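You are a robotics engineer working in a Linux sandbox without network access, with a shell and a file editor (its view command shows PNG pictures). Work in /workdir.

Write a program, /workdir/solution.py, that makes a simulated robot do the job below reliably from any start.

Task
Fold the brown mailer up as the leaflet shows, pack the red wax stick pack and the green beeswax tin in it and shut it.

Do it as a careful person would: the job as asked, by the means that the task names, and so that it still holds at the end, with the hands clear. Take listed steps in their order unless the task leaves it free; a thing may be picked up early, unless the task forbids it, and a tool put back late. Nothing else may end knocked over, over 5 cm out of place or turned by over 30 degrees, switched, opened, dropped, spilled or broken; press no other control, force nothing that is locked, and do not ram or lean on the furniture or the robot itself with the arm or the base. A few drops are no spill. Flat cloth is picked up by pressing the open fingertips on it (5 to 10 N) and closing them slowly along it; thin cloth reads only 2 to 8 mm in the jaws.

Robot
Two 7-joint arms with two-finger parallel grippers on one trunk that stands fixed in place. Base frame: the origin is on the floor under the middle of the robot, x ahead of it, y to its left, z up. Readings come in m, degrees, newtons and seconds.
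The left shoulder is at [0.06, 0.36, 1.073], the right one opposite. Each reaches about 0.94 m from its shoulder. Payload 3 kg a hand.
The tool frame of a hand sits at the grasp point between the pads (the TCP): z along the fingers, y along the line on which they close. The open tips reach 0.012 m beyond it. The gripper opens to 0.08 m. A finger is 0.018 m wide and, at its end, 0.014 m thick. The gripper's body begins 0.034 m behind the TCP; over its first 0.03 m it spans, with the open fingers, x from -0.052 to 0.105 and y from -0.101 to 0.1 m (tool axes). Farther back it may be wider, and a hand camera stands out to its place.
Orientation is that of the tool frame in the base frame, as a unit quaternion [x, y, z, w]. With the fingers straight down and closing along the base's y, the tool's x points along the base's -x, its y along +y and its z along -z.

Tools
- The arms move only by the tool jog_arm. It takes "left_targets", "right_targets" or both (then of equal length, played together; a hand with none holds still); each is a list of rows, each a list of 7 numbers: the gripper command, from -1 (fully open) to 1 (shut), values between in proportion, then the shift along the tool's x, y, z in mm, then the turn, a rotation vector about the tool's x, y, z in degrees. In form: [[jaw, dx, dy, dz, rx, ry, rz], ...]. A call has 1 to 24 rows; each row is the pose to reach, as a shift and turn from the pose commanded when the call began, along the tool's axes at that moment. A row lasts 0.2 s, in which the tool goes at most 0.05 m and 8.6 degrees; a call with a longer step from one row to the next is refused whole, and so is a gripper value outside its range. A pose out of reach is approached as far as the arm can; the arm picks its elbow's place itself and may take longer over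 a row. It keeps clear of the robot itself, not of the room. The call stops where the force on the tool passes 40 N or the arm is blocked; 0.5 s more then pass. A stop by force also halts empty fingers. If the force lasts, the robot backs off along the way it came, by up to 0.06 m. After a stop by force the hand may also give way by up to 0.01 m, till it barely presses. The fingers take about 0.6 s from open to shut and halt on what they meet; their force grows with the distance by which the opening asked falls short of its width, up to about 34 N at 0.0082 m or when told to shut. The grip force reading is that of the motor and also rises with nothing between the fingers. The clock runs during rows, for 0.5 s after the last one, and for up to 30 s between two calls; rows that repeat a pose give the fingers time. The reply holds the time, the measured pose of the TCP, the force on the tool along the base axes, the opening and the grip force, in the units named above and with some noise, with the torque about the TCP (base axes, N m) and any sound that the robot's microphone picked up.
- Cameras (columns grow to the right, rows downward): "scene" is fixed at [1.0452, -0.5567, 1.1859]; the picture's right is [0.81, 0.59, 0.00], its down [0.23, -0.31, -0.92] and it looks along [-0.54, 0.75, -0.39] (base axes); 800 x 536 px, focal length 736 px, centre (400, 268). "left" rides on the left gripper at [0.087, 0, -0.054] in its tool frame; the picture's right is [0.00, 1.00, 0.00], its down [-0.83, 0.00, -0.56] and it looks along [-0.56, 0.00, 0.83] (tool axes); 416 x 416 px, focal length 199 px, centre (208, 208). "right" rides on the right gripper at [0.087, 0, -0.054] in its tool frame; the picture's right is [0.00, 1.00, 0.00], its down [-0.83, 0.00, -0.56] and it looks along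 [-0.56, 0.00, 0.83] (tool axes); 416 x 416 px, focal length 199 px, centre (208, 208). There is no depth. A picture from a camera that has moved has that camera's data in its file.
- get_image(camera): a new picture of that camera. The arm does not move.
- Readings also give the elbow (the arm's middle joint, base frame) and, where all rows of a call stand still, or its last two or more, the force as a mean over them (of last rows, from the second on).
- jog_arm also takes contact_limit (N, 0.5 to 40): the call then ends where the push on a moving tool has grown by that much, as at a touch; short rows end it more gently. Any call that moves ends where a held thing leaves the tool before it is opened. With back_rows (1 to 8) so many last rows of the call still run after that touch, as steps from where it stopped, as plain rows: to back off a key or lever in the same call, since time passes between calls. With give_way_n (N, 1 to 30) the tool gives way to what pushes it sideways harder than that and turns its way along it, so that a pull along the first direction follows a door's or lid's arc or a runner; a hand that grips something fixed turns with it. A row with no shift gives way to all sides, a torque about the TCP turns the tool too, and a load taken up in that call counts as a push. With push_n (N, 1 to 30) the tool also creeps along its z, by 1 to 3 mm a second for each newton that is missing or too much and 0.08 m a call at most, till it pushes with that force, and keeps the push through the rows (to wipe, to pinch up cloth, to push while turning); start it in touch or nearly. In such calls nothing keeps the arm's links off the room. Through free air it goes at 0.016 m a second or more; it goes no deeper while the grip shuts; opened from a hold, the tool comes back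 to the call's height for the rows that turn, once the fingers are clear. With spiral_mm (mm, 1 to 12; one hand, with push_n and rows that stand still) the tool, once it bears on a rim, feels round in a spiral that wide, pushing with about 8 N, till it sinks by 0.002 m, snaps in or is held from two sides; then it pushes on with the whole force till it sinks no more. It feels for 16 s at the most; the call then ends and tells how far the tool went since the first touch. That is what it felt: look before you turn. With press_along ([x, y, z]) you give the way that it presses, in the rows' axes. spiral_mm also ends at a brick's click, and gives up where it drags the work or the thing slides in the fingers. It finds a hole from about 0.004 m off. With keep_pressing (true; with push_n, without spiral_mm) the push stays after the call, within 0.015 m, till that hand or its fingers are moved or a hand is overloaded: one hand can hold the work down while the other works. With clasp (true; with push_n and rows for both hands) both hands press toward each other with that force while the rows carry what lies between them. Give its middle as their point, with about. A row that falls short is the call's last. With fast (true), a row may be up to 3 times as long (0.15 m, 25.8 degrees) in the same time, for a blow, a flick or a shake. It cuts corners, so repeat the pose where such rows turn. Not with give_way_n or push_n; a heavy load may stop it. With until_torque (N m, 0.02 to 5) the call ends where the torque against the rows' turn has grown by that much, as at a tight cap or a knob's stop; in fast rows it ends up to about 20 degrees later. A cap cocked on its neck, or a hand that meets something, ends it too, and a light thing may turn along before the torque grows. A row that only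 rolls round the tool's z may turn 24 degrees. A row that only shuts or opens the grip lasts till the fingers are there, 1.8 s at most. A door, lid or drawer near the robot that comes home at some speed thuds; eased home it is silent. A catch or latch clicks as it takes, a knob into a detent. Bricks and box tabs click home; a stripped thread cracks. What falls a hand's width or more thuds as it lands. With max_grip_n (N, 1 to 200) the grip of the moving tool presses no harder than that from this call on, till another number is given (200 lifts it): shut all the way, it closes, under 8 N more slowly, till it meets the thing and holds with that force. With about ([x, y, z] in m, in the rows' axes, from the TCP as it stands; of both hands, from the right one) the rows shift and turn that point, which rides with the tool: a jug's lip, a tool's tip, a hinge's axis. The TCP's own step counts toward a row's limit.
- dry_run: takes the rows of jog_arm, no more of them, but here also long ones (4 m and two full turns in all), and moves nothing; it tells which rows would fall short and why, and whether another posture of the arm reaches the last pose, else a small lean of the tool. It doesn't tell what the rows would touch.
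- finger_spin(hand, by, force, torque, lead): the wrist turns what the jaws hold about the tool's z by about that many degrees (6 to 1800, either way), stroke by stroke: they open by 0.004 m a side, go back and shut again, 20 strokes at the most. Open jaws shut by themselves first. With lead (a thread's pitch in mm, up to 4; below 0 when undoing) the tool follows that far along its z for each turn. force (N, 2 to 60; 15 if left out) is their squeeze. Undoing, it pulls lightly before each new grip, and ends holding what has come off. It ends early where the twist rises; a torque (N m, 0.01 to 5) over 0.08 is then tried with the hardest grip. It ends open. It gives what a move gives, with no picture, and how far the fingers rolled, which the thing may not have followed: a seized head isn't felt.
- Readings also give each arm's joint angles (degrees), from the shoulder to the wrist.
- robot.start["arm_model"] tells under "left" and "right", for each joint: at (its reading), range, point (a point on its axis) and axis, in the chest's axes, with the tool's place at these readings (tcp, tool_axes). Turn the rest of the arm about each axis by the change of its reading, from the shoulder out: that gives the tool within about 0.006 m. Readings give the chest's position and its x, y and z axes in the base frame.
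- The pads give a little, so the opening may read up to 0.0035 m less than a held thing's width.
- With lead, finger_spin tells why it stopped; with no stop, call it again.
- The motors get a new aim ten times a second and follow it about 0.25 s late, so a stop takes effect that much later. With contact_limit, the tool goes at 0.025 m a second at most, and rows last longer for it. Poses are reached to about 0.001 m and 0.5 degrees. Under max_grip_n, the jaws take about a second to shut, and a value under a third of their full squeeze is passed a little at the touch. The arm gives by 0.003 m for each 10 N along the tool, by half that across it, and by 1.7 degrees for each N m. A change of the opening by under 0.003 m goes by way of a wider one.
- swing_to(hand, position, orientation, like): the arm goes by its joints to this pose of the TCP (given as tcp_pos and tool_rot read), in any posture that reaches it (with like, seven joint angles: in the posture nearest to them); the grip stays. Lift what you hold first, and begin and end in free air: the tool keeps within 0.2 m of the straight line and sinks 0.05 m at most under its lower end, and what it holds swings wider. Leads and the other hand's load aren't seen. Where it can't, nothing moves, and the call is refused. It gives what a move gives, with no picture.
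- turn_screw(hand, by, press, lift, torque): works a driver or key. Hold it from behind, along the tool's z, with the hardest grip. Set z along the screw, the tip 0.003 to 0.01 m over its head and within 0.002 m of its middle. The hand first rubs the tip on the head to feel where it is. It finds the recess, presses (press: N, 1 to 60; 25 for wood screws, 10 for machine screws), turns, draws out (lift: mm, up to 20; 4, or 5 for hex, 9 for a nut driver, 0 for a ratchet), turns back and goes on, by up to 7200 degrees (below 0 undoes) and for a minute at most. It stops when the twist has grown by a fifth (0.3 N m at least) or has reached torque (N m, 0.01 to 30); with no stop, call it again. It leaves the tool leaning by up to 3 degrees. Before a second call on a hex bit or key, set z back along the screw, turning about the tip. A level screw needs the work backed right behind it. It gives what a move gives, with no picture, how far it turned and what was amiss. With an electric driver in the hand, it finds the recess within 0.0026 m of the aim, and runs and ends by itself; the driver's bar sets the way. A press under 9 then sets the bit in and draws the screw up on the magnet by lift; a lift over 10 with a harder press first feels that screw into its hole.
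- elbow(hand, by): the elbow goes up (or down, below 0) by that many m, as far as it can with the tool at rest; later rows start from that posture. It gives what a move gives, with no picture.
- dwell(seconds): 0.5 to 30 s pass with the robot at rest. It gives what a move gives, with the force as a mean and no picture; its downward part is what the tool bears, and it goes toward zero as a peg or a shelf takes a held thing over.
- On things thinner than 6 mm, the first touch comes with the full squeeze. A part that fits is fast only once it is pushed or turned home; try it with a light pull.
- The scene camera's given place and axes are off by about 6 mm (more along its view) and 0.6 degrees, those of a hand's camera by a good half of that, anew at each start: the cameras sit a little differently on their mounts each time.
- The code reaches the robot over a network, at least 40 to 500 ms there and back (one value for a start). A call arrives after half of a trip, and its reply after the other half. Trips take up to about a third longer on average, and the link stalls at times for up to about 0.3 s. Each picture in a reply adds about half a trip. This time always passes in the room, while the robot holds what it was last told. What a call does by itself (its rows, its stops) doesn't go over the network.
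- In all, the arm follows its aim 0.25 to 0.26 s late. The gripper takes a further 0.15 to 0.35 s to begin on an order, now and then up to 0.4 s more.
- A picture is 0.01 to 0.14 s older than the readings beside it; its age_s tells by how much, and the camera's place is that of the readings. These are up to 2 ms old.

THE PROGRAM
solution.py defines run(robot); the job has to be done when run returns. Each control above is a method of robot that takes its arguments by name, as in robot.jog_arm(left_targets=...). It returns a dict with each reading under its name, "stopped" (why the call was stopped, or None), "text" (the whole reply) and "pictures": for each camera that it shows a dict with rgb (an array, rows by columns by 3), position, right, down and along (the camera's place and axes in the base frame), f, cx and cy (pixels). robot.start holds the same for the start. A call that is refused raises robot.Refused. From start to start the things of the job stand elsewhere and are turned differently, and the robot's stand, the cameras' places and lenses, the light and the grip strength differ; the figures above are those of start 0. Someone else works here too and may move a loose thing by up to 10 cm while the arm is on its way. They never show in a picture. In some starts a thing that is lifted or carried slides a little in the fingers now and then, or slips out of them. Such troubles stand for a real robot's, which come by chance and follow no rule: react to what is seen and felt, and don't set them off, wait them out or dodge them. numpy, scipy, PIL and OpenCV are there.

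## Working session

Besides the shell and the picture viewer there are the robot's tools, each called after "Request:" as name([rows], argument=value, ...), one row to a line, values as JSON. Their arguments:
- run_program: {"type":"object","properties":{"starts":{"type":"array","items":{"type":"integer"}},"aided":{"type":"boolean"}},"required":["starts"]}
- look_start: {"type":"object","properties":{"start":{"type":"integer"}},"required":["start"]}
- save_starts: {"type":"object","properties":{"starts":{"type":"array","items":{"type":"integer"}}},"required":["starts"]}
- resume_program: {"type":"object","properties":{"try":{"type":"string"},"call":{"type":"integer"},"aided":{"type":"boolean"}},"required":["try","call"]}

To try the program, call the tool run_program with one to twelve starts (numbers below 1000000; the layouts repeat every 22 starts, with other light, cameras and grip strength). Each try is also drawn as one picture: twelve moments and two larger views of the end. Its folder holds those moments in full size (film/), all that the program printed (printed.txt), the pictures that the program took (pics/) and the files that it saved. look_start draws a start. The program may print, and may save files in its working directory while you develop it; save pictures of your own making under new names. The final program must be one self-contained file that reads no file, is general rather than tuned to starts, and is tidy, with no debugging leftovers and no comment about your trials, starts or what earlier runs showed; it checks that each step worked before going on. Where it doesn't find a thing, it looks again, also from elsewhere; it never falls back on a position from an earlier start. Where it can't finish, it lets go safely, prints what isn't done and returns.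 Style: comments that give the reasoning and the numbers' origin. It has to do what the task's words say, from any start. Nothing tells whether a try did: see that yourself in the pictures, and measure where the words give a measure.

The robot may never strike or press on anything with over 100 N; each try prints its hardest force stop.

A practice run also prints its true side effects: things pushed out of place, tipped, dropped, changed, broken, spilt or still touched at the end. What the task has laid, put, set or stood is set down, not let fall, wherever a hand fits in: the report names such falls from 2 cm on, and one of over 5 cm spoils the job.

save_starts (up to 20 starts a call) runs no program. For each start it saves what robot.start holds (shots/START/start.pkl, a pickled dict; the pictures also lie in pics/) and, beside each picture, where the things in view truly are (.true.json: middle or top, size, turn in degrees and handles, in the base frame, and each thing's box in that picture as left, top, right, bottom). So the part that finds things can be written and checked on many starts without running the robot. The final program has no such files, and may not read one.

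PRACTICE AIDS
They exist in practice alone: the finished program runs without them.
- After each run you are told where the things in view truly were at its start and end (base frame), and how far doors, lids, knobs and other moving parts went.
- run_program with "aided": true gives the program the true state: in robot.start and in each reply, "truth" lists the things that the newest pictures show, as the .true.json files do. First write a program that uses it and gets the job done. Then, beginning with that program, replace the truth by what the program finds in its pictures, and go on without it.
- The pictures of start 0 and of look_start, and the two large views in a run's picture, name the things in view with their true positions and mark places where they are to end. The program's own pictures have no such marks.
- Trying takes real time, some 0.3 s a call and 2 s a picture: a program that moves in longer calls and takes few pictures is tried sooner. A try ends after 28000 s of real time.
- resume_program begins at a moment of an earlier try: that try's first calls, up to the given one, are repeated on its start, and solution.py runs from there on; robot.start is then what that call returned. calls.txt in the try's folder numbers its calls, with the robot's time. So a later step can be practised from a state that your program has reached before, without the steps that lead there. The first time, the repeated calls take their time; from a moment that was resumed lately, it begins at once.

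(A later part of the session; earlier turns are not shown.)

```bash
cd /workdir && cat src/d_robot.py
```

```text
from c_sight import *  #DEV


# ---------------------------------------------------------------------------------------------
# The robot
# ---------------------------------------------------------------------------------------------

TIP = T((0, 0, 12))  # the fingertips' end, from the TCP
SHOULDER = {'left': A([60, 360, 1073]), 'right': A([60, -360, 1073])}
DOWN = A([0., 0., -1.])
# Rows of Arm.balls: 6 fingers, 14 gripper body, then its box, camera, stalk and grip, the wrist, the links.
OWN_CAMERA, LINKS = [21, 22], 23
# The forked forearm as spheres: mm to the side of the wrist, mm back from it, radius.
FOREARM = A([(0, 0, 52), (40, 0, 52), (80, 0, 50), (85, 60, 40), (70, 120, 40), (30, 180, 52), (0, 240, 60), (0, 310, 60)])
# A resting hand waits in front of its shoulder, with its camera on the table's middle.
REST = {h: T((405, 345 * s, 1010), axes(DOWN, (-cd(55), s * sd(55), 0))) for h, s in zip(HANDS, (1, -1))}


def with_rest(poses):
    """Add the hands without work. One rests higher and farther out while the other works on its side."""
    def rest(h, s):
        crowded = other(h) in poses and s * poses[other(h)][1, 3] > 130
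        return T((10, 150 * s, 100)) @ REST[h] if crowded else REST[h]

    return {h: poses[h] if h in poses else rest(h, s) for h, s in zip(HANDS, (1, -1))}


@functools.cache
def hand_balls(opening, side):
    """Spheres that cover a hand and its wrist, in the frame of its fingertips."""
    balls = [(0, s * (opening / 2 + y), -d, r) for s in (-1, 1) for y, d, r in ((7, 9, 9), (9, 23, 10), (13, 37, 13))]
    balls += [(0, y, -d, r) for y in np.linspace(-77, 77, 7) for d, r in ((68, 23), (96, 28))]
    balls += [(-36, 0, -76, 22), (88, 0, -82, 22), (55, 0, -100, 16), (0, 68 * side, -145, 24)]
    balls += [(0, 0, -d, 46) for d in (150, 185, 220, 256)]
    return A(balls, float)


class Arm:
    """Kinematics of one arm, from the model that the robot gives at the start. q may be a stack of joint sets."""

    def __init__(self, start, hand):
        model = start['arm_model'][hand]
        chest = T(A(start['chest position']) * 1000, A(start['chest axes']).T)
        self.side = 1 if hand == 'left' else -1
        self.at, self.range = A(model['at']), A(model['range'])
        self.range[3, 1] = 163  # bent further, the forearm comes too near the upper arm
        self.tool = chest @ T(A(model['tcp']) * 1000, axes(model['tool_axes'][2], model['tool_axes'][0])) @ TIP
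        axis, point = unit(A(model['axis']) @ chest[:3, :3].T), apply(chest, A(model['point']) * 1000)
        self.lines = np.stack([np.c_[axis, np.zeros(7)], np.c_[point, np.ones(7)]], -1)
        self.twist = A([T(np.cross(p, a), np.cross(np.eye(3), a)) for a, p in zip(axis, point)])
        self.twist[:, 3, 3] = 0

    def forward(self, q):
        """The hand's pose, and each joint's axis and a point on it."""
        d = np.radians(q - self.at)[..., None, None]
        F = np.eye(4) + np.sin(d) * self.twist + (1 - np.cos(d)) * (self.twist @ self.twist)
        for i in range(1, 7):
            F[..., i, :, :] = F[..., i - 1, :, :] @ F[..., i, :, :]
        placed = F[..., :3, :] @ self.lines
        return F[..., 6, :, :] @ self.tool, placed[..., 0], placed[..., 1]

    def jacobian(self, M, axis, point):
        return np.concatenate([cross(axis, M[..., None, :3, 3] - point) / 1000, .3 * axis], -1)

    def inverse(self, q, goal):
        """The joints near q that reach goal, and the miss in mm (a radian counts as 300)."""
        for _ in range(7):
            M, axis, point = self.forward(q)
            D = goal[..., :3, :3] @ M[..., :3, :3].swapaxes(-1, -2)
            turn = D[..., [2, 0, 1], [1, 2, 0]] - D[..., [1, 2, 0], [2, 0, 1]]
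            miss = np.concatenate([(goal - M)[..., :3, 3] / 1000, .15 * turn], -1)
            if np.abs(miss).max() < 3e-4:
                break
            J = self.jacobian(M, axis, point)
            dq = np.degrees(J @ np.linalg.solve(J.swapaxes(-1, -2) @ J + 1e-4 * np.eye(6), miss[..., None]))[..., 0]
            q = np.clip(q + dq / np.maximum(1, np.abs(dq).max(-1, keepdims=True) / 15), *self.range.T)
        return q, np.linalg.norm(miss, axis=-1) * 1000

    def follow(self, q, goal):
        """The joints after a straight move to goal, and the worst miss on the way."""
        M, worst = self.forward(q)[0], 0
        n = int(max(gap(M, goal) / A([50, 12]))) + 1
        for k in range(n):
            q, miss = self.inverse(q, lerp(M, goal, (k + 1) / n))
            worst = max(worst, miss)
        return q, worst

    def elbow_out(self, q):
        """How far the elbow is swung outward about the line from the shoulder to the wrist."""
        point = self.forward(q)[2]
        line, elbow = unit(point[..., 4, :] - point[..., 0, :]), point[..., 3, :] - point[..., 0, :]
        out = unit(cross(line, DOWN))
        return np.degrees(np.arctan2(self.side * (elbow * out).sum(-1), (elbow * cross(line, out)).sum(-1)))

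    def postures(self, goal):
        """Joint sets that reach goal, with the elbow swung outward by 10 to 85 degrees."""
        q = A([-25., 40, 55, 115, -30, 65, -45])  # hand down over the table, far from all limits
        q, _ = self.follow(q, T(goal[:3, 3], axes(goal[:3, 2], self.forward(q)[0][:3, 0])))
        q[6] = -45
        start, swings, q = self.forward(q)[0], A([40, 55, 25, 70, 10, 85]), np.tile(q, (6, 1))
        for _ in range(12):
            # Along the joint motion that leaves the hand at rest.
            idle = np.linalg.svd(self.jacobian(*self.forward(q)))[0][..., -1]
            now = self.elbow_out(q)
            rate = (self.elbow_out(q + .1 * idle) - now) / .1
            q, _ = self.inverse(np.clip(q + idle * np.clip((swings - now) / rate, -14, 14)[:, None], *self.range.T), start)
        x, y, _ = (goal[:3, 0] @ self.forward(q)[0][:, :3, :3]).T
        q[:, 6] = wrap(q[:, 6] - self.side * np.degrees(np.arctan2(y, x)) + 45) - 45
        # The shoulder reaches the same place with its second joint bent the other way.
        q = np.vstack([q, q * (1, -1, 1, 1, 1, 1, 1) - 180 * np.sign(q) * (1, 0, 1, 0, 0, 0, 0)])
        q, miss = self.inverse(q, goal)
        return q[(miss < 1) & (self.margin(q) > 3)]

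    def margin(self, q):
        return np.minimum(q - self.range[:, 0], self.range[:, 1] - q).min(-1)

    def balls(self, q, opening):
        """Spheres that cover the arm from the elbow on."""
        M, axis, point = self.forward(q)
        hand = hand_balls(opening, self.side)
        elbow, wrist, along, fork = point[..., 3:4, :], point[..., 4:5, :], axis[..., 4:5, :], -self.side * axis[..., 5:6, :]
        along = along * np.sign((along * (wrist - elbow)).sum(-1, keepdims=True))
        centres = np.concatenate([hand[:, :3] @ M[..., :3, :3].swapaxes(-1, -2) + M[..., None, :3, 3],
                                  wrist + FOREARM[:, :1] * fork - FOREARM[:, 1:2] * along,
                                  (wrist + M[..., None, :3, 3] - 219 * M[..., None, :3, 2]) / 2, elbow], -2)
        radii = np.concatenate([hand[:, 3], FOREARM[:, 2], (50, 75)])
        return np.concatenate([centres, np.broadcast_to(radii[:, None], (*centres.shape[:-1], 1))], -1)


def in_sight(camera, balls):
    """The arms' spheres that may stand in a camera's way, with more for the upper arms and the elbows' caps."""
    upper = [np.linspace((*SHOULDER[h], 80), (*balls[h][-1, :3], 115), 4) for h in HANDS]
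    return np.vstack([np.delete(balls[h], OWN_CAMERA if h == camera else [], 0) for h in HANDS] + upper)


class Rig:
    """The robot, moved by poses in the base frame, and what it knows of its surroundings."""
    real = True

    def __init__(self, robot):
        self.robot, self.last = robot, dict(robot.start)
        self.arms = {h: Arm(robot.start, h) for h in HANDS}
        self.cameras = Cameras()
        self.cmd = {h: self.pose(h) for h in HANDS}
        self.open = {h: 80 for h in HANDS}
        self.box, self.goods = Mailer('the mailer'), make_goods()
        self.held = None    # the good that a hand carries
        self.grasp = None   # that hand, and the good's pose in its frame
        self.table = None   # pose of the table top's middle
        self.fixed = []     # blocks round the leaflet and the furniture
        self.postures = []  # the joints in which the coming step may begin, best first
        self.arrived = None  # checks, before the hands touch it, that the thing is still where it was seen
        self.clicks = 0
        self.failures = 0   # of the fold in hand
        self.berth = 4      # that a folding hand gives the goods; wider once a hand has met something

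    def take(self, reply):
        self.last = {k: v for k, v in self.last.items() if 'mean' not in k} | reply
        self.clicks += bool(re.search('heard:.*click', reply['text']))
        return reply

    def pose(self, h):
        return T(A(self.last[h + '_tcp_pos']) * 1000, Rotation.from_quat(self.last[h + '_tool_rot']).as_matrix()) @ TIP

    def joints(self, h):
        return A(self.last[h + '_joint angles'])

    def width(self, h):
        return self.last[h + '_gripper_width'] * 1000

    def force(self, h):
        return A(self.last.get(h + '_mean force', self.last[h + '_ft_force']))

    def balls(self, h):
        return self.arms[h].balls(self.joints(h), self.width(h))

    def dwell(self, seconds):
        self.take(self.robot.dwell(seconds=seconds))

    def view(self, name, picture=None):
        picture = picture or self.take(self.robot.get_image(camera=name))['pictures'][name]
        return View(self.cameras[name], picture, in_sight(name, {h: self.balls(h) for h in HANDS}))

    def jog(self, rows, **options):
        """One call of jog_arm through these poses; gives why it stopped early, if it did."""
        for h, poses in rows.items():
            jaw = float(np.clip(1 - self.open[h] / 40, -1, 1))
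            steps = [TIP @ inv(self.cmd[h]) @ M @ inv(TIP) for M in poses]
            options[h + '_targets'] = [[jaw, *D[:3, 3].tolist(), *Rotation.from_matrix(D[:3, :3]).as_rotvec(degrees=True).tolist()]
                                       for D in steps]
        stopped = self.take(self.robot.jog_arm(**options))['stopped']
        self.cmd.update({h: poses[-1] for h, poses in rows.items()})
        if stopped:
            # After a stop the robot counts from where the hands really are.
            both = 'passed its limit' in stopped or 'left the tool' in stopped
            self.cmd.update({h: self.pose(h) for h in (HANDS if both else rows)})
        for h in rows:
            # The arm gives by up to 0.5 mm a newton; a wider gap means that it can't follow.
            if (gap(self.cmd[h], self.pose(h)) > A([8, 3]) + np.linalg.norm(self.force(h)) * A([.5, .1])).any():
                self.st(f'held back {A(gap(self.cmd[h], self.pose(h)))} {self.joints(h)}')  #DEV
                self.cmd[h], stopped = self.pose(h), 'a hand is held back'
        return stopped

    def move(self, paths, step=40, turn=8, opening=None, hold=0, **options):
        """Take each hand through its poses, at most step mm and turn degrees a row, then hold some rows."""
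        rows = rows_of(self, paths, opening, step, turn)
        rows += [rows[-1]] * hold
        done = jolts = 0
        while done < len(rows):
            left = len(rows) - done
            batch, before = rows[done:done + (left if left <= 24 else min(24, left - 4))], dict(self.cmd)
            stopped = self.jog({h: [row[h] for row in batch] for h in paths}, **options)
            if not stopped:
                done += len(batch)
                continue
            row = re.search(r'row (\d+)', stopped)
            good = int(row[1]) - 1 if row else len(batch) - 1
            if 'passed its limit' in stopped:  # a brief jolt, as when a finger sticks and slips
                jolts += 2 if any(h + ' hand' in stopped for h in paths) else 1
            elif 'left the tool' in stopped and self.held is None:  # only card that was leaning on a finger
                good = min(good + 1, len(batch))
            else:
                raise Amiss(stopped)
            done += good
            if jolts > 3 or not self.regain(before | (batch[good - 1] if good else {})):
                raise self.obstructed()

    def obstructed(self):
        self.berth = 8
        return Amiss('a hand met something')

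    def regain(self, poses):
        """A stop takes the pressure off both hands: bring them back gently."""
        def lack():
            return max(gap(self.cmd[h], poses[h])[0] for h in HANDS)

        for _ in range(4):
            n = min(24, int(lack() / 1.5) + 2)
            stopped = self.jog({h: [lerp(self.cmd[h], poses[h], (k + 1) / n) for k in range(n)] for h in HANDS})
            if not stopped or 'left the tool' not in stopped:
                return not stopped
        return lack() < 8

    def feel_down(self, paths):
        """Come down near the table by touch: a good may have been put there since the last look."""
        try:
            self.move(paths, step=5, contact_limit=10)
        except Amiss:
            raise self.obstructed() from None

    def nudge(self, h, shift, **options):
        self.move({h: T(shift) @ self.cmd[h]}, **options)

    def settle(self, h, goal):
        """Go to goal with the height true to 0.5 mm, which friction in the joints doesn't give at once."""
        self.move({h: goal}, step=1, hold=1)
        for _ in range(3):
            high = self.pose(h)[2, 3] - goal[2, 3]
            if abs(high) < .5:
                break
            self.nudge(h, .8 * high * DOWN, step=.7, hold=1)

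    def press(self, h, newtons, way=DOWN, rate=3.5, most=5, step=.7, travel=13):
        """Creep along way until the hand pushes with that force; rate is the stiffness in N/mm."""
        gone = 0
        for _ in range(7):
            lack = newtons + self.force(h) @ way
            if lack < .15 * newtons:
                return
            if gone > travel:
                break
            gone += min(lack / rate, most)
            self.nudge(h, way * min(lack / rate, most), step=step, hold=2)
        if lack > .5 * newtons:
            raise Amiss('there was nothing to press on')

    def swing(self, h, q, goal, cuts=3):
        """Take the joints straight to q. The robot lets a swing sink by 50 and stray by 200, so a wide one is cut up."""
        qs = np.linspace(self.joints(h), q, 9)
        poses = self.arms[h].forward(qs)[0]
        p = poses[:, :3, 3]
        if not cuts or (p[:, 2].min() > p[[0, -1], 2].min() - 30 and np.linalg.norm(p - np.linspace(p[0], p[-1], 9), axis=1).max() < 150):
            try:
                reply = self.take(self.robot.swing_to(hand=h, position=(apply(goal, -TIP[:3, 3]) / 1000).tolist(), like=q.tolist(),
                                                      orientation=Rotation.from_matrix(goal[:3, :3]).as_quat().tolist()))
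            except self.robot.Refused:
                self.note('  swing refused', qs[0], q)  #DEV
                if not cuts:
                    raise Blocked('the robot finds no way there') from None
            else:
                self.cmd[h] = goal if max(gap(goal, self.pose(h))) < 5 else self.pose(h)
                if reply['stopped']:
                    raise Amiss(reply['stopped'])
                return
        self.swing(h, qs[4], poses[4], cuts - 1)
        self.swing(h, q, goal, cuts - 1)

    def room(self, balls):
        """Gap to the table top, the leaflet and the furniture."""
        return min((balls[..., 2] - balls[..., 3]).min() - TABLE, block_gap(self.fixed, balls))

    def route(self, h, goal, q_goal, others):
        """The lowest way up, across and down that is clear.

        Gives its clearance, the poses above its start and its goal, and the joints at the latter."""
        arm = self.arms[h]
        things = [b for t in (self.box, *self.goods) if t is not self.held for b in t.blocks()]

        def clear(qs):
            balls = arm.balls(A(qs), self.open[h])
            return A([self.room(balls), block_gap(things, balls), clearance(balls, others)])

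        def ladder(q, M):
            rungs, least = [(0, q, M)], np.minimum(clear([q]), 30)
            for k, z in enumerate((70, 140, 210, 280)):
                for back in (0, 60):
                    above = T((-back * (k + 1) / 2, 0, z)) @ M
                    p, miss = arm.follow(q, above)
                    if miss < 1 and arm.margin(p) > 3 and (clear(np.linspace(q, p, 5)[1:]) > least - 3).all():
                        rungs.append((z + back, p, above))
                        break
            return rungs

        best = -np.inf,
        ways = itertools.product(ladder(self.joints(h), self.cmd[h]), ladder(q_goal, goal))
        for a, b in sorted(ways, key=lambda way: way[0][0] + way[1][0]):
            least = clear(np.linspace(a[1], b[1], 15)).min()
            if least > best[0] + 2:
                best = least, a[2], b[2], b[1]
            if least > 35:
                break
        return best

    def enter(self, poses):
        """Bring the hands, one after the other, to where a step begins; a hand without work rests."""
        poses, known = with_rest(poses), {}

        def routes_to(joints, order):
            at = {h: self.joints(h) for h in HANDS}
            for h in order:
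                if np.abs(joints[h] - at[h]).max() > 1:
                    key = h, *joints[h], *at[other(h)]
                    if key not in known:
                        others = self.arms[other(h)].balls(at[other(h)], self.open[other(h)])
                        known[key] = self.route(h, poses[h], joints[h], others)
                        if np.abs(joints[other(h)] - at[other(h)]).max() > 1:  # the other arm may still stand at the goal
                            apart = clearance(self.arms[h].balls(joints[h], self.open[h]), others)
                            known[key] = min(known[key][0], apart - 5), *known[key][1:]
                    at[h] = joints[h]
                    yield h, *known[key]

        best, routes = -np.inf, []
        for joints, order in itertools.product(self.postures[:12], (HANDS, HANDS[::-1])):
            way = list(routes_to(joints, order))
            least = min([r[1] for r in way], default=99)
            if least > best + 3:
                best, routes = least, way
            if best > 20:
                break
        self.note('  routes', [(h, round(d), round(a[2, 3] - self.cmd[h][2, 3]), round(b[2, 3] - poses[h][2, 3])) for h, d, a, b, q in routes])  #DEV
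        if best < 0:
            raise Blocked('the way there is not free')
        for h, _, start, end, q in routes:
            if start is not self.cmd[h]:
                self.move({h: start})
            self.swing(h, q, end)
            if self.cmd[h] is not poses[h]:
                self.move({h: poses[h]})
        self.look()

    def look(self):
        if self.arrived:
            self.arrived()


class Blocked(Amiss):
    """The arms can't get from where they are to where the step begins."""


def rows_of(g, paths, opening, step, turn):
    """Cut the hands' paths into rows that they go through together, and note the opening asked."""
    paths = {h: [path] if isinstance(path, np.ndarray) else path for h, path in paths.items()}
    if opening is not None:
        g.open.update(opening if isinstance(opening, dict) else dict.fromkeys(paths, opening))
    at, rows = g.cmd, []
    for i in range(max(map(len, paths.values()))):
        to = {h: path[min(i, len(path) - 1)] for h, path in paths.items()}
        n = max(1, int(np.ceil(max(max(gap(at[h], to[h]) / A([step, turn])) for h in to) - 1e-6)))
        rows += [{h: lerp(at[h], to[h], (k + 1) / n) for h in to} for k in range(n)]
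        at = to
    return rows


# ---------------------------------------------------------------------------------------------
# Rehearsal: every step is first run without the robot, to choose hands, postures and the place
# ---------------------------------------------------------------------------------------------

class Ghost:
    """Stands in for the Rig in a step, and only notes where the hands go and where they press down."""
    real = False

    def __init__(self, g, step, *args):
        self.cmd, self.open, self.failures = dict(g.cmd), dict(g.open), 0
        self.working, self.first, self.track, self.pressed = [], {}, [], []
        step(self, *args)

    def enter(self, poses):
        self.working, self.first = list(poses), with_rest(poses)
        self.cmd.update(self.first)
        self.track.append((dict(self.cmd), dict(self.open)))

    def move(self, paths, opening=None, **_):
        for row in rows_of(self, paths, opening, 50, 15):
            self.cmd.update(row)
            if max(max(gap(row[h], self.track[-1][0][h]) / A([15, 5])) for h in row) > 1 or self.open != self.track[-1][1]:
                self.track.append((dict(self.cmd), dict(self.open)))

    feel_down = move

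    def settle(self, h, goal):
        self.move({h: goal})

    def press(self, h, newtons, way=DOWN, *_, **__):
        if way is DOWN:
            self.pressed += [apply(self.cmd[h], (0, s * (self.open[h] / 2 + 7), 0)) for s in (-1, 1)]

    def nudge(self, *_, **__):
        pass

    def dwell(self, seconds):
        pass

    def look(self):
        pass

    def st(self, *_):  #DEV
        pass  #DEV

    fault = st  #DEV

    def swept(self):
        """Spheres that cover all that the hands pass through."""
        balls = np.vstack([carried(cmd[h], hand_balls(opening[h], 1 if h == 'left' else -1))
                           for cmd, opening in self.track for h in self.working])
        return balls[np.unique(np.round(balls / (8, 8, 8, 1)), axis=0, return_index=True)[1]]


def tracks(g, h, ghost, near):
    """For each posture in which the hand can begin a step: its margin, its joints, its spheres throughout.

    The margin is the least of: twice the degrees left to a joint's limit, the degrees by which the
    fastest joint stays under 70 between two poses, and the mm between the links and the room or
    the blocks in `near`."""
    arm = g.arms[h]
    direct, miss = arm.follow(g.joints(h), ghost.first[h])
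    firsts = [direct] if miss < 1 and gap(g.cmd[h], ghost.first[h])[1] < 50 else []
    if h in ghost.working or not firsts:
        firsts += list(arm.postures(ghost.first[h]))
    if not firsts:
        return []
    q, at, margin, balls = A(firsts), None, np.full(len(firsts), 50.), []
    for cmd, opening in ghost.track:
        if cmd[h] is not at:
            at, before, alive = cmd[h], q.copy(), margin > -15
            if not alive.any():
                return []
            q[alive], miss = arm.inverse(q[alive], at)
            margin[alive] = np.min([margin[alive], 2 * arm.margin(q[alive]) - 4 * (h in ghost.working) - miss, 70 - np.abs(q - before)[alive].max(1)], 0)
            now = arm.balls(q, opening[h])
        balls.append(now)
    return [(min(least, g.room(b[:, LINKS:]) - 5, block_gap(near, b[:, LINKS:]) + 5), first, b)
            for least, first, b in zip(margin, firsts, np.stack(balls, 1)) if least > -15]


def plans(g, ghost, near=()):
    """Postures for a rehearsed step, best first: (their least margin, the joints of each arm)."""
    found = []
    for left, right in itertools.product(*(sorted(tracks(g, h, ghost, near), key=lambda t: -min(t[0], 30))[:6] for h in HANDS)):
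        apart = min(clearance(left[2][:, LINKS:], right[2]), clearance(left[2], right[2][:, LINKS:])) - 10
        margins, joints = (left[0], right[0], apart), dict(zip(HANDS, (left[1], right[1])))
        effort = sum(np.abs(q - g.joints(h))[:3].max() / 40 + abs(g.arms[h].elbow_out(q) - 35) / 20 for h, q in joints.items())
        found.append((min(*margins, 22) + np.minimum(margins, 40).sum() / 10 - effort, min(margins), joints))
    return [f[1:] for f in sorted(found, key=lambda f: -f[0])] or [(-99, None)]


def margin_of(g, near, step, *args):
    return plans(g, Ghost(g, step, *args), near)[0][0]
```

```bash
cd /workdir && cat src/h_job.py
```

```text
from g_track import *  #DEV


# ---------------------------------------------------------------------------------------------
# The job
# ---------------------------------------------------------------------------------------------

class Moved(Amiss):
    """The thing is no longer where the step was planned for."""


def glance(g):
    views = [g.view(name) for name in g.cameras]
    g.record('glance')  #DEV
    return views


def look_round(g, thing, expect={}):
    """Look for a thing from above, with the hands turned this way and that."""
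    views = []
    for azimuth in (65, 135, 100):
        if go(g, stations(g, azimuth)):
            views += glance(g)
            if track(g, thing, views, expect, within=450):
                return
    raise Stop(f'{thing.name} is nowhere to be seen')


def observe(g, thing, expect={}):
    """Find a thing again, and see whether the others on the table are still in their places."""
    views = glance(g)
    if not track(g, thing, views, expect):
        look_round(g, thing, expect)
    for t in (g.box, *g.goods):
        if t not in (thing, g.held) and t['z'] == 0:
            track(g, t, views, sure=True)


def perform(g, thing, step, ways, avoid=(), near=(), arrived=None):
    """Do a step on a thing in the first of its ways that is ample, else in the best; gives that way.

    The step gets the thing's pose, which is corrected by a last look once the hands are there."""
    M = thing.pose
    blocks = [b for t in avoid for b in t.blocks()]

    def look_again():
        views = glance(g)
        # If it fails to show twice running, and was found in between, it is only hidden by the hands.
        missed_before, thing.missed = thing.missed, not track(g, thing, views)
        if thing.missed and not missed_before or (gap(M, thing.pose) > A([15, 6])).any():
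            raise Moved(f'{thing.name} is not where it was')
        for good in avoid:
            place = good.pose
            if good is not g.box and track(g, good, views, sure=True) and gap(place, good.pose)[0] > 15:
                raise Moved(f'{good.name} is not where it was')
        M[:] = thing.pose
        if arrived:
            arrived(views)

    def options():
        poor = []
        for way in ways:
            if len(poor) == 16:
                break
            ghost = Ghost(g, step, M, *way)
            swept = ghost.swept()
            if block_gap(g.fixed, swept) > 0 and block_gap(blocks, swept) > g.berth * (thing is g.box):
                found = plans(g, ghost, [*blocks, *near])
                option = found[0][0], [joints for margin, joints in found if margin > min(found[0][0] - 5, 8)], way
                if option[0] >= AMPLE:
                    yield option
                elif option[0] > -3:
                    poor.append(option)
        yield from sorted(poor, key=lambda o: -o[0])

    for margin, g.postures, way in options():
        g.begin(step, M, margin, way)  #DEV
        g.arrived = look_again
        try:
            step(g, M, *way)
            return way
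        except Blocked:
            continue
        finally:
            g.arrived = None
    raise Blocked(f'{thing.name} is out of reach')


def go(g, ways):
    """Take the hands to the first set of poses that is within reach and clear."""
    for poses in ways:
        ghost = Ghost(g, lambda ghost: ghost.enter(poses))
        g.postures = [joints for margin, joints in plans(g, ghost) if margin > 8]
        if g.postures and block_gap(g.fixed, ghost.swept()) > 25:
            try:
                g.enter(poses)
                return True
            except Blocked:
                continue
    return False


def retreat(g):
    """Let go of the card and draw both hands back and up out of whatever they touch."""
    for h in HANDS:
        g.cmd[h] = g.cmd[h] if max(gap(g.cmd[h], g.pose(h))) < 20 else g.pose(h)
    low = [h for h in HANDS if g.pose(h)[2, 3] < TABLE + 235]
    for h in sorted(low, key=lambda h: np.linalg.norm(g.force(h))):
        try:
            F = g.force(h)
            g.nudge(h, F / 2.5 + F / max(np.linalg.norm(F), 2) * 4, step=3)
            if g.held is None and g.open[h] < 35 and g.width(h) > 2:
                g.move({h: g.cmd[h]}, opening=70, hold=3, max_grip_n=200)
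            g.nudge(h, -25 * g.cmd[h][:3, 2], step=6)
            g.nudge(h, (0, 0, max(20, TABLE + 150 - g.cmd[h][2, 3])), step=20)
        except Amiss:
            continue


def stations(g, azimuth):
    """Pairs of poses from which both hand cameras see the table, turned outward by about azimuth."""
    centre = apply(g.box.pose, (0, 60, 0)) * (1, .5, 1)
    for back, turn in itertools.product((0, 60, 120, 180), (0, -15, 15)):
        way = {h: A([-cd(azimuth + turn), s * sd(azimuth + turn), 0]) for h, s in zip(HANDS, (1, -1))}
        yield {h: T(centre + (-back, 190 * np.sign(d[1]), 250) + (70 * d[0], 0, 0), axes(DOWN, d)) for h, d in way.items()}


def survey(g):
    """Find everything. Seen from hands that are turned differently, the flat blank also calibrates the cameras."""
    views = [g.view(name, picture) for name, picture in g.robot.start['pictures'].items()]
    locate_all(g, views)
    for azimuth in (65, 135):
        if go(g, stations(g, azimuth)):
            views += glance(g)
    locate_all(g, views)
    for thing in (g.box, *g.goods):
        if not track(g, thing, views):
            look_round(g, thing)


def moves_to(g, here, place, shape):
    """The step that moves a mailer of this shape, and its ways. They bulge as far as it takes to swing the card past the leaflet."""
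    outline = outline_balls(shape)
    bow = max((-d * g.table[:3, 1] for d in (0, 15, 30, 45, 60)),
              key=lambda bow: min(12, *(block_gap(g.fixed, carried(course(here, place, bow, t), outline)) for t in np.linspace(.1, .9, 9))))
    if shape.get('front', 0) < 40:
        turns = sorted(itertools.product((270, 180, 0, 90), repeat=2), key=lambda t: (t[0] != 270) + (t[1] != 270))
        best = 1 if wrap(yaw_of(place) - yaw_of(here)) < 0 else -1  # these corners turn it by the flaps' long edges
        return slide_blank, [(place, bow, h, t, sense) for t in turns for sense in (best, -best) for h in HANDS]
    if shape.get(('outer', -1), 0) < 80:
        return drag_by_front, [(place, bow, h, m, shape['front']) for h in HANDS[::-1] for m in (1, -1)]
    return drag_by_side, [(place, bow, h, m) for h, m in ANY_SIDE if shape.get(('outer', m), 0) >= 80]


def differs(a, b):
    return (gap(a, b) > A([14, 4])).any()


def low_ones(balls):
    """The spheres that would touch a good on the table."""
    return balls[balls[:, 2] - balls[:, 3] < TABLE + 26]


def ground_crossed(g, here, place, shape, start=0):
    """Spheres round all that passes low over the table while the mailer is moved."""
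    outline = outline_balls(shape, 3)
    if not differs(here, place):
        return low_ones(carried(here, outline))
    step, (way, *_) = moves_to(g, here, place, shape)
    balls = [carried(course(here, *way[:2], t), outline) for t in np.linspace(start, 1, 12)]
    return low_ones(np.vstack([*balls, Ghost(g, step, here, *way).swept()]))


def ground_needed(g, stage, here, shape):
    """The same for bringing the mailer to a stage and folding it there. The goods are packed before the last."""
    zones = [carried(stage.place, fold.zone(g, fold.way)[0]) for fold in stage.folds if stage is not g.stages[-1]]
    return low_ones(np.vstack([ground_crossed(g, here, stage.place, shape), *zones]))


def turns_for(good):
    """The turns about a good at which a hand can grip it."""
    return (0, 180) if good.colour == 'red' else range(0, 360, 45)


def reaches(h, p, lean=0):
    """Whether a hand gets to a place on the table: 775 from its shoulder if it points down, less a margin."""
    return np.linalg.norm(p[..., :2] - (60, 360 if h == 'left' else -360), axis=-1) < 755 + 240 * sd(lean)


def grips(good, *places, leans=(0, LEAN)):
    """The hands, turns and leans with which a good may be gripped at all of these places."""
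    for lean, h in itertools.product(leans, HANDS if places[-1][1, 3] > 0 else HANDS[::-1]):
        for turn in turns_for(good):
            outward_by = [(M[:3, :3] @ (cd(turn), sd(turn), 0))[:2] @ unit(M[:2, 3] - (60, 360 if h == 'left' else -360)) for M in places]
            if all(reaches(h, M[:3, 3], lean * k) for M, k in zip(places, outward_by)) and (not lean or min(outward_by) > 0):
                yield h, turn, lean


def rim_of(good, spacing=25):
    points = np.vstack([rim(good.outline, spacing)[0], good.outline])
    return np.c_[points, np.zeros(len(points))]


def gaps_to(balls, more=None):
    """A function that tells how far points on the table are from the spheres, seen from above, or from more."""
    plan = np.ones((600, 600), np.uint8)  # 3 mm cells, from x = -300 and y = -900 on
    for x, y, _, r in balls:
        cv2.circle(plan, (round(y / 3) + 300, round(x / 3) + 100), round(r / 3), 0, -1)
    field = 3 * np.minimum(cv2.distanceTransform(plan, cv2.DIST_L2, 5), 600)
    return lambda p: np.minimum(map_coordinates(field, (p[..., 0] / 3 + 100, p[..., 1] / 3 + 300), order=1, mode='nearest'),
                                more(p) if more else np.inf)


def box_blocks(g, B):
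    """Blocks round the mailer as it is folded now, if it stood at B."""
    return [(B @ inv(g.box.pose) @ F, half) for F, half in g.box.blocks()]


def can_fetch(g, good, M, blocks, leans=(0,)):
    """Whether a hand gets at a good that lies at M among these blocks."""
    ghosts = (Ghost(g, grip, M, good, h, turn, offset_on(good, lean), lean) for h, turn, lean in grips(good, M, leans=leans))
    return any(block_gap(g.fixed + blocks, ghost.swept()) > 3 and plans(g, ghost, blocks)[0][0] > 8 for ghost in ghosts)


def open_box(B):
    return upright_lid(B) + [(B @ T((0, 0, 32)), A([90, 53, 32]))]


def ways_aside(g, good, mate, needed, later, choosy):
    """Ways to carry a good to places off the ground needed now, those that stay free longest first."""
    yaws = good['yaw'] + np.arange(-90, 90, 15) if good.colour == 'red' else good['yaw'] + A([0, 45, -45])
    spots = apply(g.table, grid(*(np.arange(-h, h, 8) for h in TABLE_HALF)).reshape(-1, 3))
    spots = spots[np.any([reaches(h, spots, 0 if choosy else 20) & reaches(h, good.pose[:3, 3], LEAN) for h in HANDS], 0)]
    rims = spots[:, None, None] + A([rim_of(good) @ rot_z(yaw).T for yaw in yaws])
    edge = (TABLE_HALF - np.abs(apply(inv(g.table), rims)[..., :2])).min((2, 3))
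    beside = gaps_to(np.c_[apply(mate.pose, rim_of(mate)), np.full(len(rim_of(mate)), 15)])
    now, then, apart = (gaps(rims).min(2) for gaps in (needed, later, beside))
    behind = A([block_gap(g.fixed, A([*p, 45])) for p in up(np.eye(4), 40)[:3, 3] + spots])[:, None]
    merit = np.minimum(now, 20) + 4 * np.minimum(then, 14) + np.minimum(apart, 25) + 1.5 * np.minimum(edge, 30) \
        + np.minimum(behind, 40) / 2 - np.linalg.norm(spots - good.pose[:3, 3], axis=1)[:, None] / 15 - np.abs(yaws - good['yaw']) / 20
    if choosy:  # behind the standing lid it is hard to get at
        x, y, _ = apply(inv(g.stages[-1].place), spots).T
        merit -= 30 * ((np.abs(x) < 190) & (y > 40))[:, None]
    merit[(now < g.berth + 6) | (apart < 3) | (edge < 12) | (behind < 5)] = -np.inf
    for _ in range(30 if merit.size else 0):
        i, j = np.unravel_index(merit.argmax(), merit.shape)
        if merit[i, j] == -np.inf:
            break
        g.aside = f'   aside {good.colour} now {now[i, j]:.0f} then {then[i, j]:.0f} apart {apart[i, j]:.0f} edge {edge[i, j]:.0f}'  #DEV
        there = on_table(*spots[i, :2], yaws[j])
        useless = choosy and not can_fetch(g, good, there, open_box(g.stages[-1].place))
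        alike = np.abs(yaws - yaws[j]) < (100 if useless and good.colour == 'green' else 25)
        merit[np.ix_(np.linalg.norm(spots - spots[i], axis=1) < 30 + 10 * useless, alike)] = -np.inf
        if useless:
            continue
        path = np.c_[np.linspace(good.pose[:3, 3], spots[i], 20), np.full(20, np.linalg.norm(good.outline, axis=1).max())]
        # A good may slip, so it is carried low; it may also sag in the fingers, so it passes things by 25 mm.
        height = 43 if block_gap(mate.blocks(), path) < 10 else 30 if block_gap(g.box.blocks(), path) < 10 else 16
        if g.box['front'] > 10 and block_gap(g.box.blocks()[1:], path + (0, 0, 60, 0)) < 10:
            height = 88
        for way in grips(good, good.pose, there):
            yield there, good, *way, height


def move_box(g, place):
    perform(g, g.box, *moves_to(g, g.box.pose, place, g.box.shape), [t for t in g.goods if t['z'] == 0])
    g.box.put_at(place)
    observe(g, g.box)


def on_ground(g, gaps, good):
    return good['z'] == 0 and gaps(apply(good.pose, rim_of(good, 10))).min() < g.berth + 2.5


def shift_box(g, places):
    """Move the mailer to the first of these places that it gets to as the goods lie."""
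    here = g.box.pose
    for B in places:
        ground = gaps_to(ground_crossed(g, here, B, g.box.shape, .2))
        if not any(on_ground(g, ground, t) for t in g.goods):
            with contextlib.suppress(Blocked):
                return move_box(g, B)
    raise Blocked('the mailer cannot be moved')


def places_off(g, good, leans):
    """Places for the mailer that leave room to grip a good which now lies too near it."""
    here, outline = g.box.pose, outline_balls(g.box.shape)
    for far, way, turn in itertools.product((40, 80, 120, 160), range(0, 360, 30), (0, 20, -20)):
        B = T((far * cd(way), far * sd(way), 0)) @ here @ T(R=rot_z(turn))
        if inside_table(g, apply(B, grid((-88, 88), (-51, 51)))) > 15 and block_gap(g.fixed, carried(B, outline)) > 15 \
                and can_fetch(g, good, good.pose, open_box(B) if len(g.stages) == 1 else box_blocks(g, B), leans):
            yield B


def places_on_way(g):
    """Places for the mailer on its way to that of the stage, the farthest first."""
    here = g.box.pose
    _, ((place, bow, *_), *_) = moves_to(g, here, g.stages[0].place, g.box.shape)
    return [B for share in (.8, .65, .5, .35, .2) for B in [course(here, place, bow, share)] if differs(here, B)]


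def carry_off(g, good, needed, choosy):
    """Set a good down off the ground that is needed now; if choosy, where it can be fetched for packing."""
    mate, = (t for t in g.goods if t is not good)
    later = [ground_needed(g, b, a.place, b.shape) for a, b in zip(g.stages, g.stages[1:])]
    later = gaps_to(np.vstack([np.empty((0, 4)), *later]), needed)
    try:
        perform(g, good, set_aside, ways_aside(g, good, mate, needed, later, choosy), (mate, g.box))
    except Blocked:
        return False
    g.note(g.aside)  #DEV
    observe(g, good)
    return True


def put_aside(g, good, needed):
    mate, = (t for t in g.goods if t is not good)
    if not can_fetch(g, good, good.pose, g.box.blocks(), (0, LEAN)):
        return shift_box(g, places_off(g, good, (0, LEAN)))
    if not can_fetch(g, good, good.pose, g.box.blocks() + mate.blocks(), (0, LEAN)):
        good, mate = mate, good
        needed = gaps_to(np.c_[mate.pose[None, :3, 3], 90], needed)
    if carry_off(g, good, needed, True):
        return
    if len(g.stages) == 1:  # it has to be packed from where it lies, so the mailer makes room
        if not can_fetch(g, good, good.pose, open_box(g.box.pose)):
            shift_box(g, places_off(g, good, (0,)))
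        g.stages[0].place = g.box.pose
    elif not carry_off(g, good, needed, False):
        shift_box(g, places_on_way(g))  # some ground comes free behind it


def set_down(g):
    """Lower the good that is held till it meets something, and let go."""
    h = g.grasp[0]
    with contextlib.suppress(Amiss):
        g.nudge(h, (0, 0, TABLE + GRIP_HEIGHT - g.cmd[h][2, 3]), step=5, contact_limit=6)
    release(g, h, g.held.width + 10)


def recover(g, trouble, keep=False):
    """Get the hands clear after a trouble. A good that is still held is set down, unless it is to be kept."""
    print('Trouble:', trouble)
    g.note('TROUBLE', trouble)  #DEV
    if g.held:
        g.dwell(1)  # empty fingers close
        if g.width(g.grasp[0]) < g.held.width - 8:
            out_of_hand(g)
        elif not keep:
            set_down(g)
    if not isinstance(trouble, (Moved, Blocked)):
        retreat(g)
    elif isinstance(trouble, Blocked):
        go(g, [REST])


def prepare(g):
    """Bring the mailer to the place of the stage that is due, with the goods out of the way."""
    plan_places(g)
    stage = g.stages[0]
    for attempt in range(10):
        needed = gaps_to(ground_needed(g, stage, g.box.pose, g.box.shape))
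        in_way = [t for t in g.goods if on_ground(g, needed, t)]
        if stage is g.stages[-1] and not in_way:
            in_way = [t for t in g.goods if t['z'] == 0 and not can_fetch(g, t, t.pose, open_box(stage.place))]
        # A hand has to lean to reach a far good, which it can't once the lid stands in between.
        far = [t for t in g.goods if not any(reaches(h, t.pose[:3, 3]) for h in HANDS)]
        try:
            if in_way:
                put_aside(g, in_way[attempt % len(in_way)], needed)
            elif differs(g.box.pose, stage.place) and g.box['tilt'] < 10:
                try:
                    move_box(g, stage.place)
                except Blocked:
                    if attempt == 0:
                        raise
                    shift_box(g, places_on_way(g))  # no one posture of the arms lasts the whole way
            elif not any(carry_off(g, good, needed, True) for good in far):
                return
        except Amiss as trouble:
            recover(g, trouble)
            for thing in (g.box, *in_way, *far):
                observe(g, thing)
    raise Stop('there is no room to work on the mailer')


def is_made(g, fold):
    return all(g.box[k] >= a for k, a in fold.least.items()) and g.box['tilt'] + g.box['back'] >= .6 * fold.leaves.get('tilt', -90)


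def check_fold(g, fold, clicked):
    """Look at what a fold has left, and tell whether that will do."""
    expect = fold.leaves
    if fold.step is roll_side:
        # Pictures can hardly tell a latched wall from one that stands half open, but the tab clicks.
        m = fold.way[1]
        if clicked:
            g.box.latch(m)
            g.box.put_at(g.box.pose @ T((-15 * m, 0, 0)))  # the pinch has drawn the wall to the hand's middle
        expect = {} if clicked else {('outer', m): 88, ('top', m): 48, ('inner', m): 104}
    before = dict(g.box.state)
    observe(g, g.box, expect)
    if not is_made(g, fold) and fold.step is not roll_side:
        g.box.state.update({k: before.get(k, 0) for k in expect})
        look_round(g, g.box, expect)
    g.st('after', fold.name)  #DEV
    return is_made(g, fold)


def make_fold(g, fold):
    clicks, g.failures = g.clicks, 0
    for _ in range(7):
        ways = sorted(fold.ways, key=lambda way: way != fold.way)
        try:
            perform(g, g.box, fold.step, ways, [t for t in g.goods if t['z'] == 0], fold.near(g.box.pose))
            trusted = True
        except Amiss as trouble:
            recover(g, trouble)
            if isinstance(trouble, (Moved, Blocked)):
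                observe(g, g.box)
                g.stages[0].place = None
                prepare(g)
                continue
            # A crease that wasn't bent right over can look nearly done, so these are simply made again.
            trusted = fold.step not in (crease_back, crease_front, fold_ear, square_walls, fold_wing, shut_lid) or g.failures > 3
        if check_fold(g, fold, g.clicks > clicks) and trusted:
            return
        g.failures += 1
        g.not_done(fold)  #DEV
    raise Stop(f'{fold.name} would not fold')


def is_packed(g, good):
    x, y, _ = apply(inv(g.box.pose), good.pose[:3, 3])
    return abs(x) < 60 and abs(y) < 28


def pack(g, good):
    mate, = (t for t in g.goods if t is not good)
    for _ in range(7):
        try:
            if g.held is None:
                good.state['z'] = CARD * is_packed(g, good)
                observe(g, good)
                good.state['z'] = CARD * is_packed(g, good)
                if is_packed(g, good):
                    return
                hands = sorted(HANDS, key=lambda h: (h == 'left') != (good['y'] > -60))
                hands = [h for h in hands if margin_of(g, upright_lid(g.box.pose), lay_in, g.box.pose, good, h, -1, [0]) > 5]
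                perform(g, good, pick_up, [(good, h, t) for h in hands for t in turns_for(good)], (mate, g.box))
            shift = [0]
            perform(g, g.box, lay_in, [(good, g.grasp[0], -1, shift)], near=upright_lid(g.box.pose),
                    arrived=lambda views: shift.insert(0, slid(g, views)))
        except Amiss as trouble:
            recover(g, trouble, keep=True)
            observe(g, g.box)
            if g.held is None:
                observe(g, good)
                if not is_packed(g, good):
                    prepare(g)
    raise Stop(f'{good.name} could not be packed')


def do_job(g):
    survey(g)
    while g.stages:
        stage = g.stages[0]
        prepare(g)
        while stage is g.stages[-1] and g.to_pack:
            pack(g, g.to_pack[0])
            g.to_pack.pop(0)
            stage.place = None
            prepare(g)
        while stage.folds:
            if g.ends_before(stage.folds[0]): return  #DEV
            make_fold(g, stage.folds[0])
            stage.strike_off()
        g.stages.pop(0)


def run(robot):
    g = Rig(robot)
    g.stages, g.to_pack = make_stages(), list(g.goods)
    try:
        do_job(g)
        go(g, [REST])
    except Exception as trouble:  # whatever it is, the hands have to end empty and clear
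        g.failed(trouble)  #DEV
        todo = [f'folding {fold.name}' for stage in g.stages for fold in stage.folds] + [f'packing {good.name}' for good in g.to_pack]
        if todo:
            print(f'Stopped: {trouble}. Not done:', ', '.join(dict.fromkeys(todo)))
        with contextlib.suppress(Amiss, robot.Refused):
            if g.held:
                set_down(g)
            retreat(g)
```

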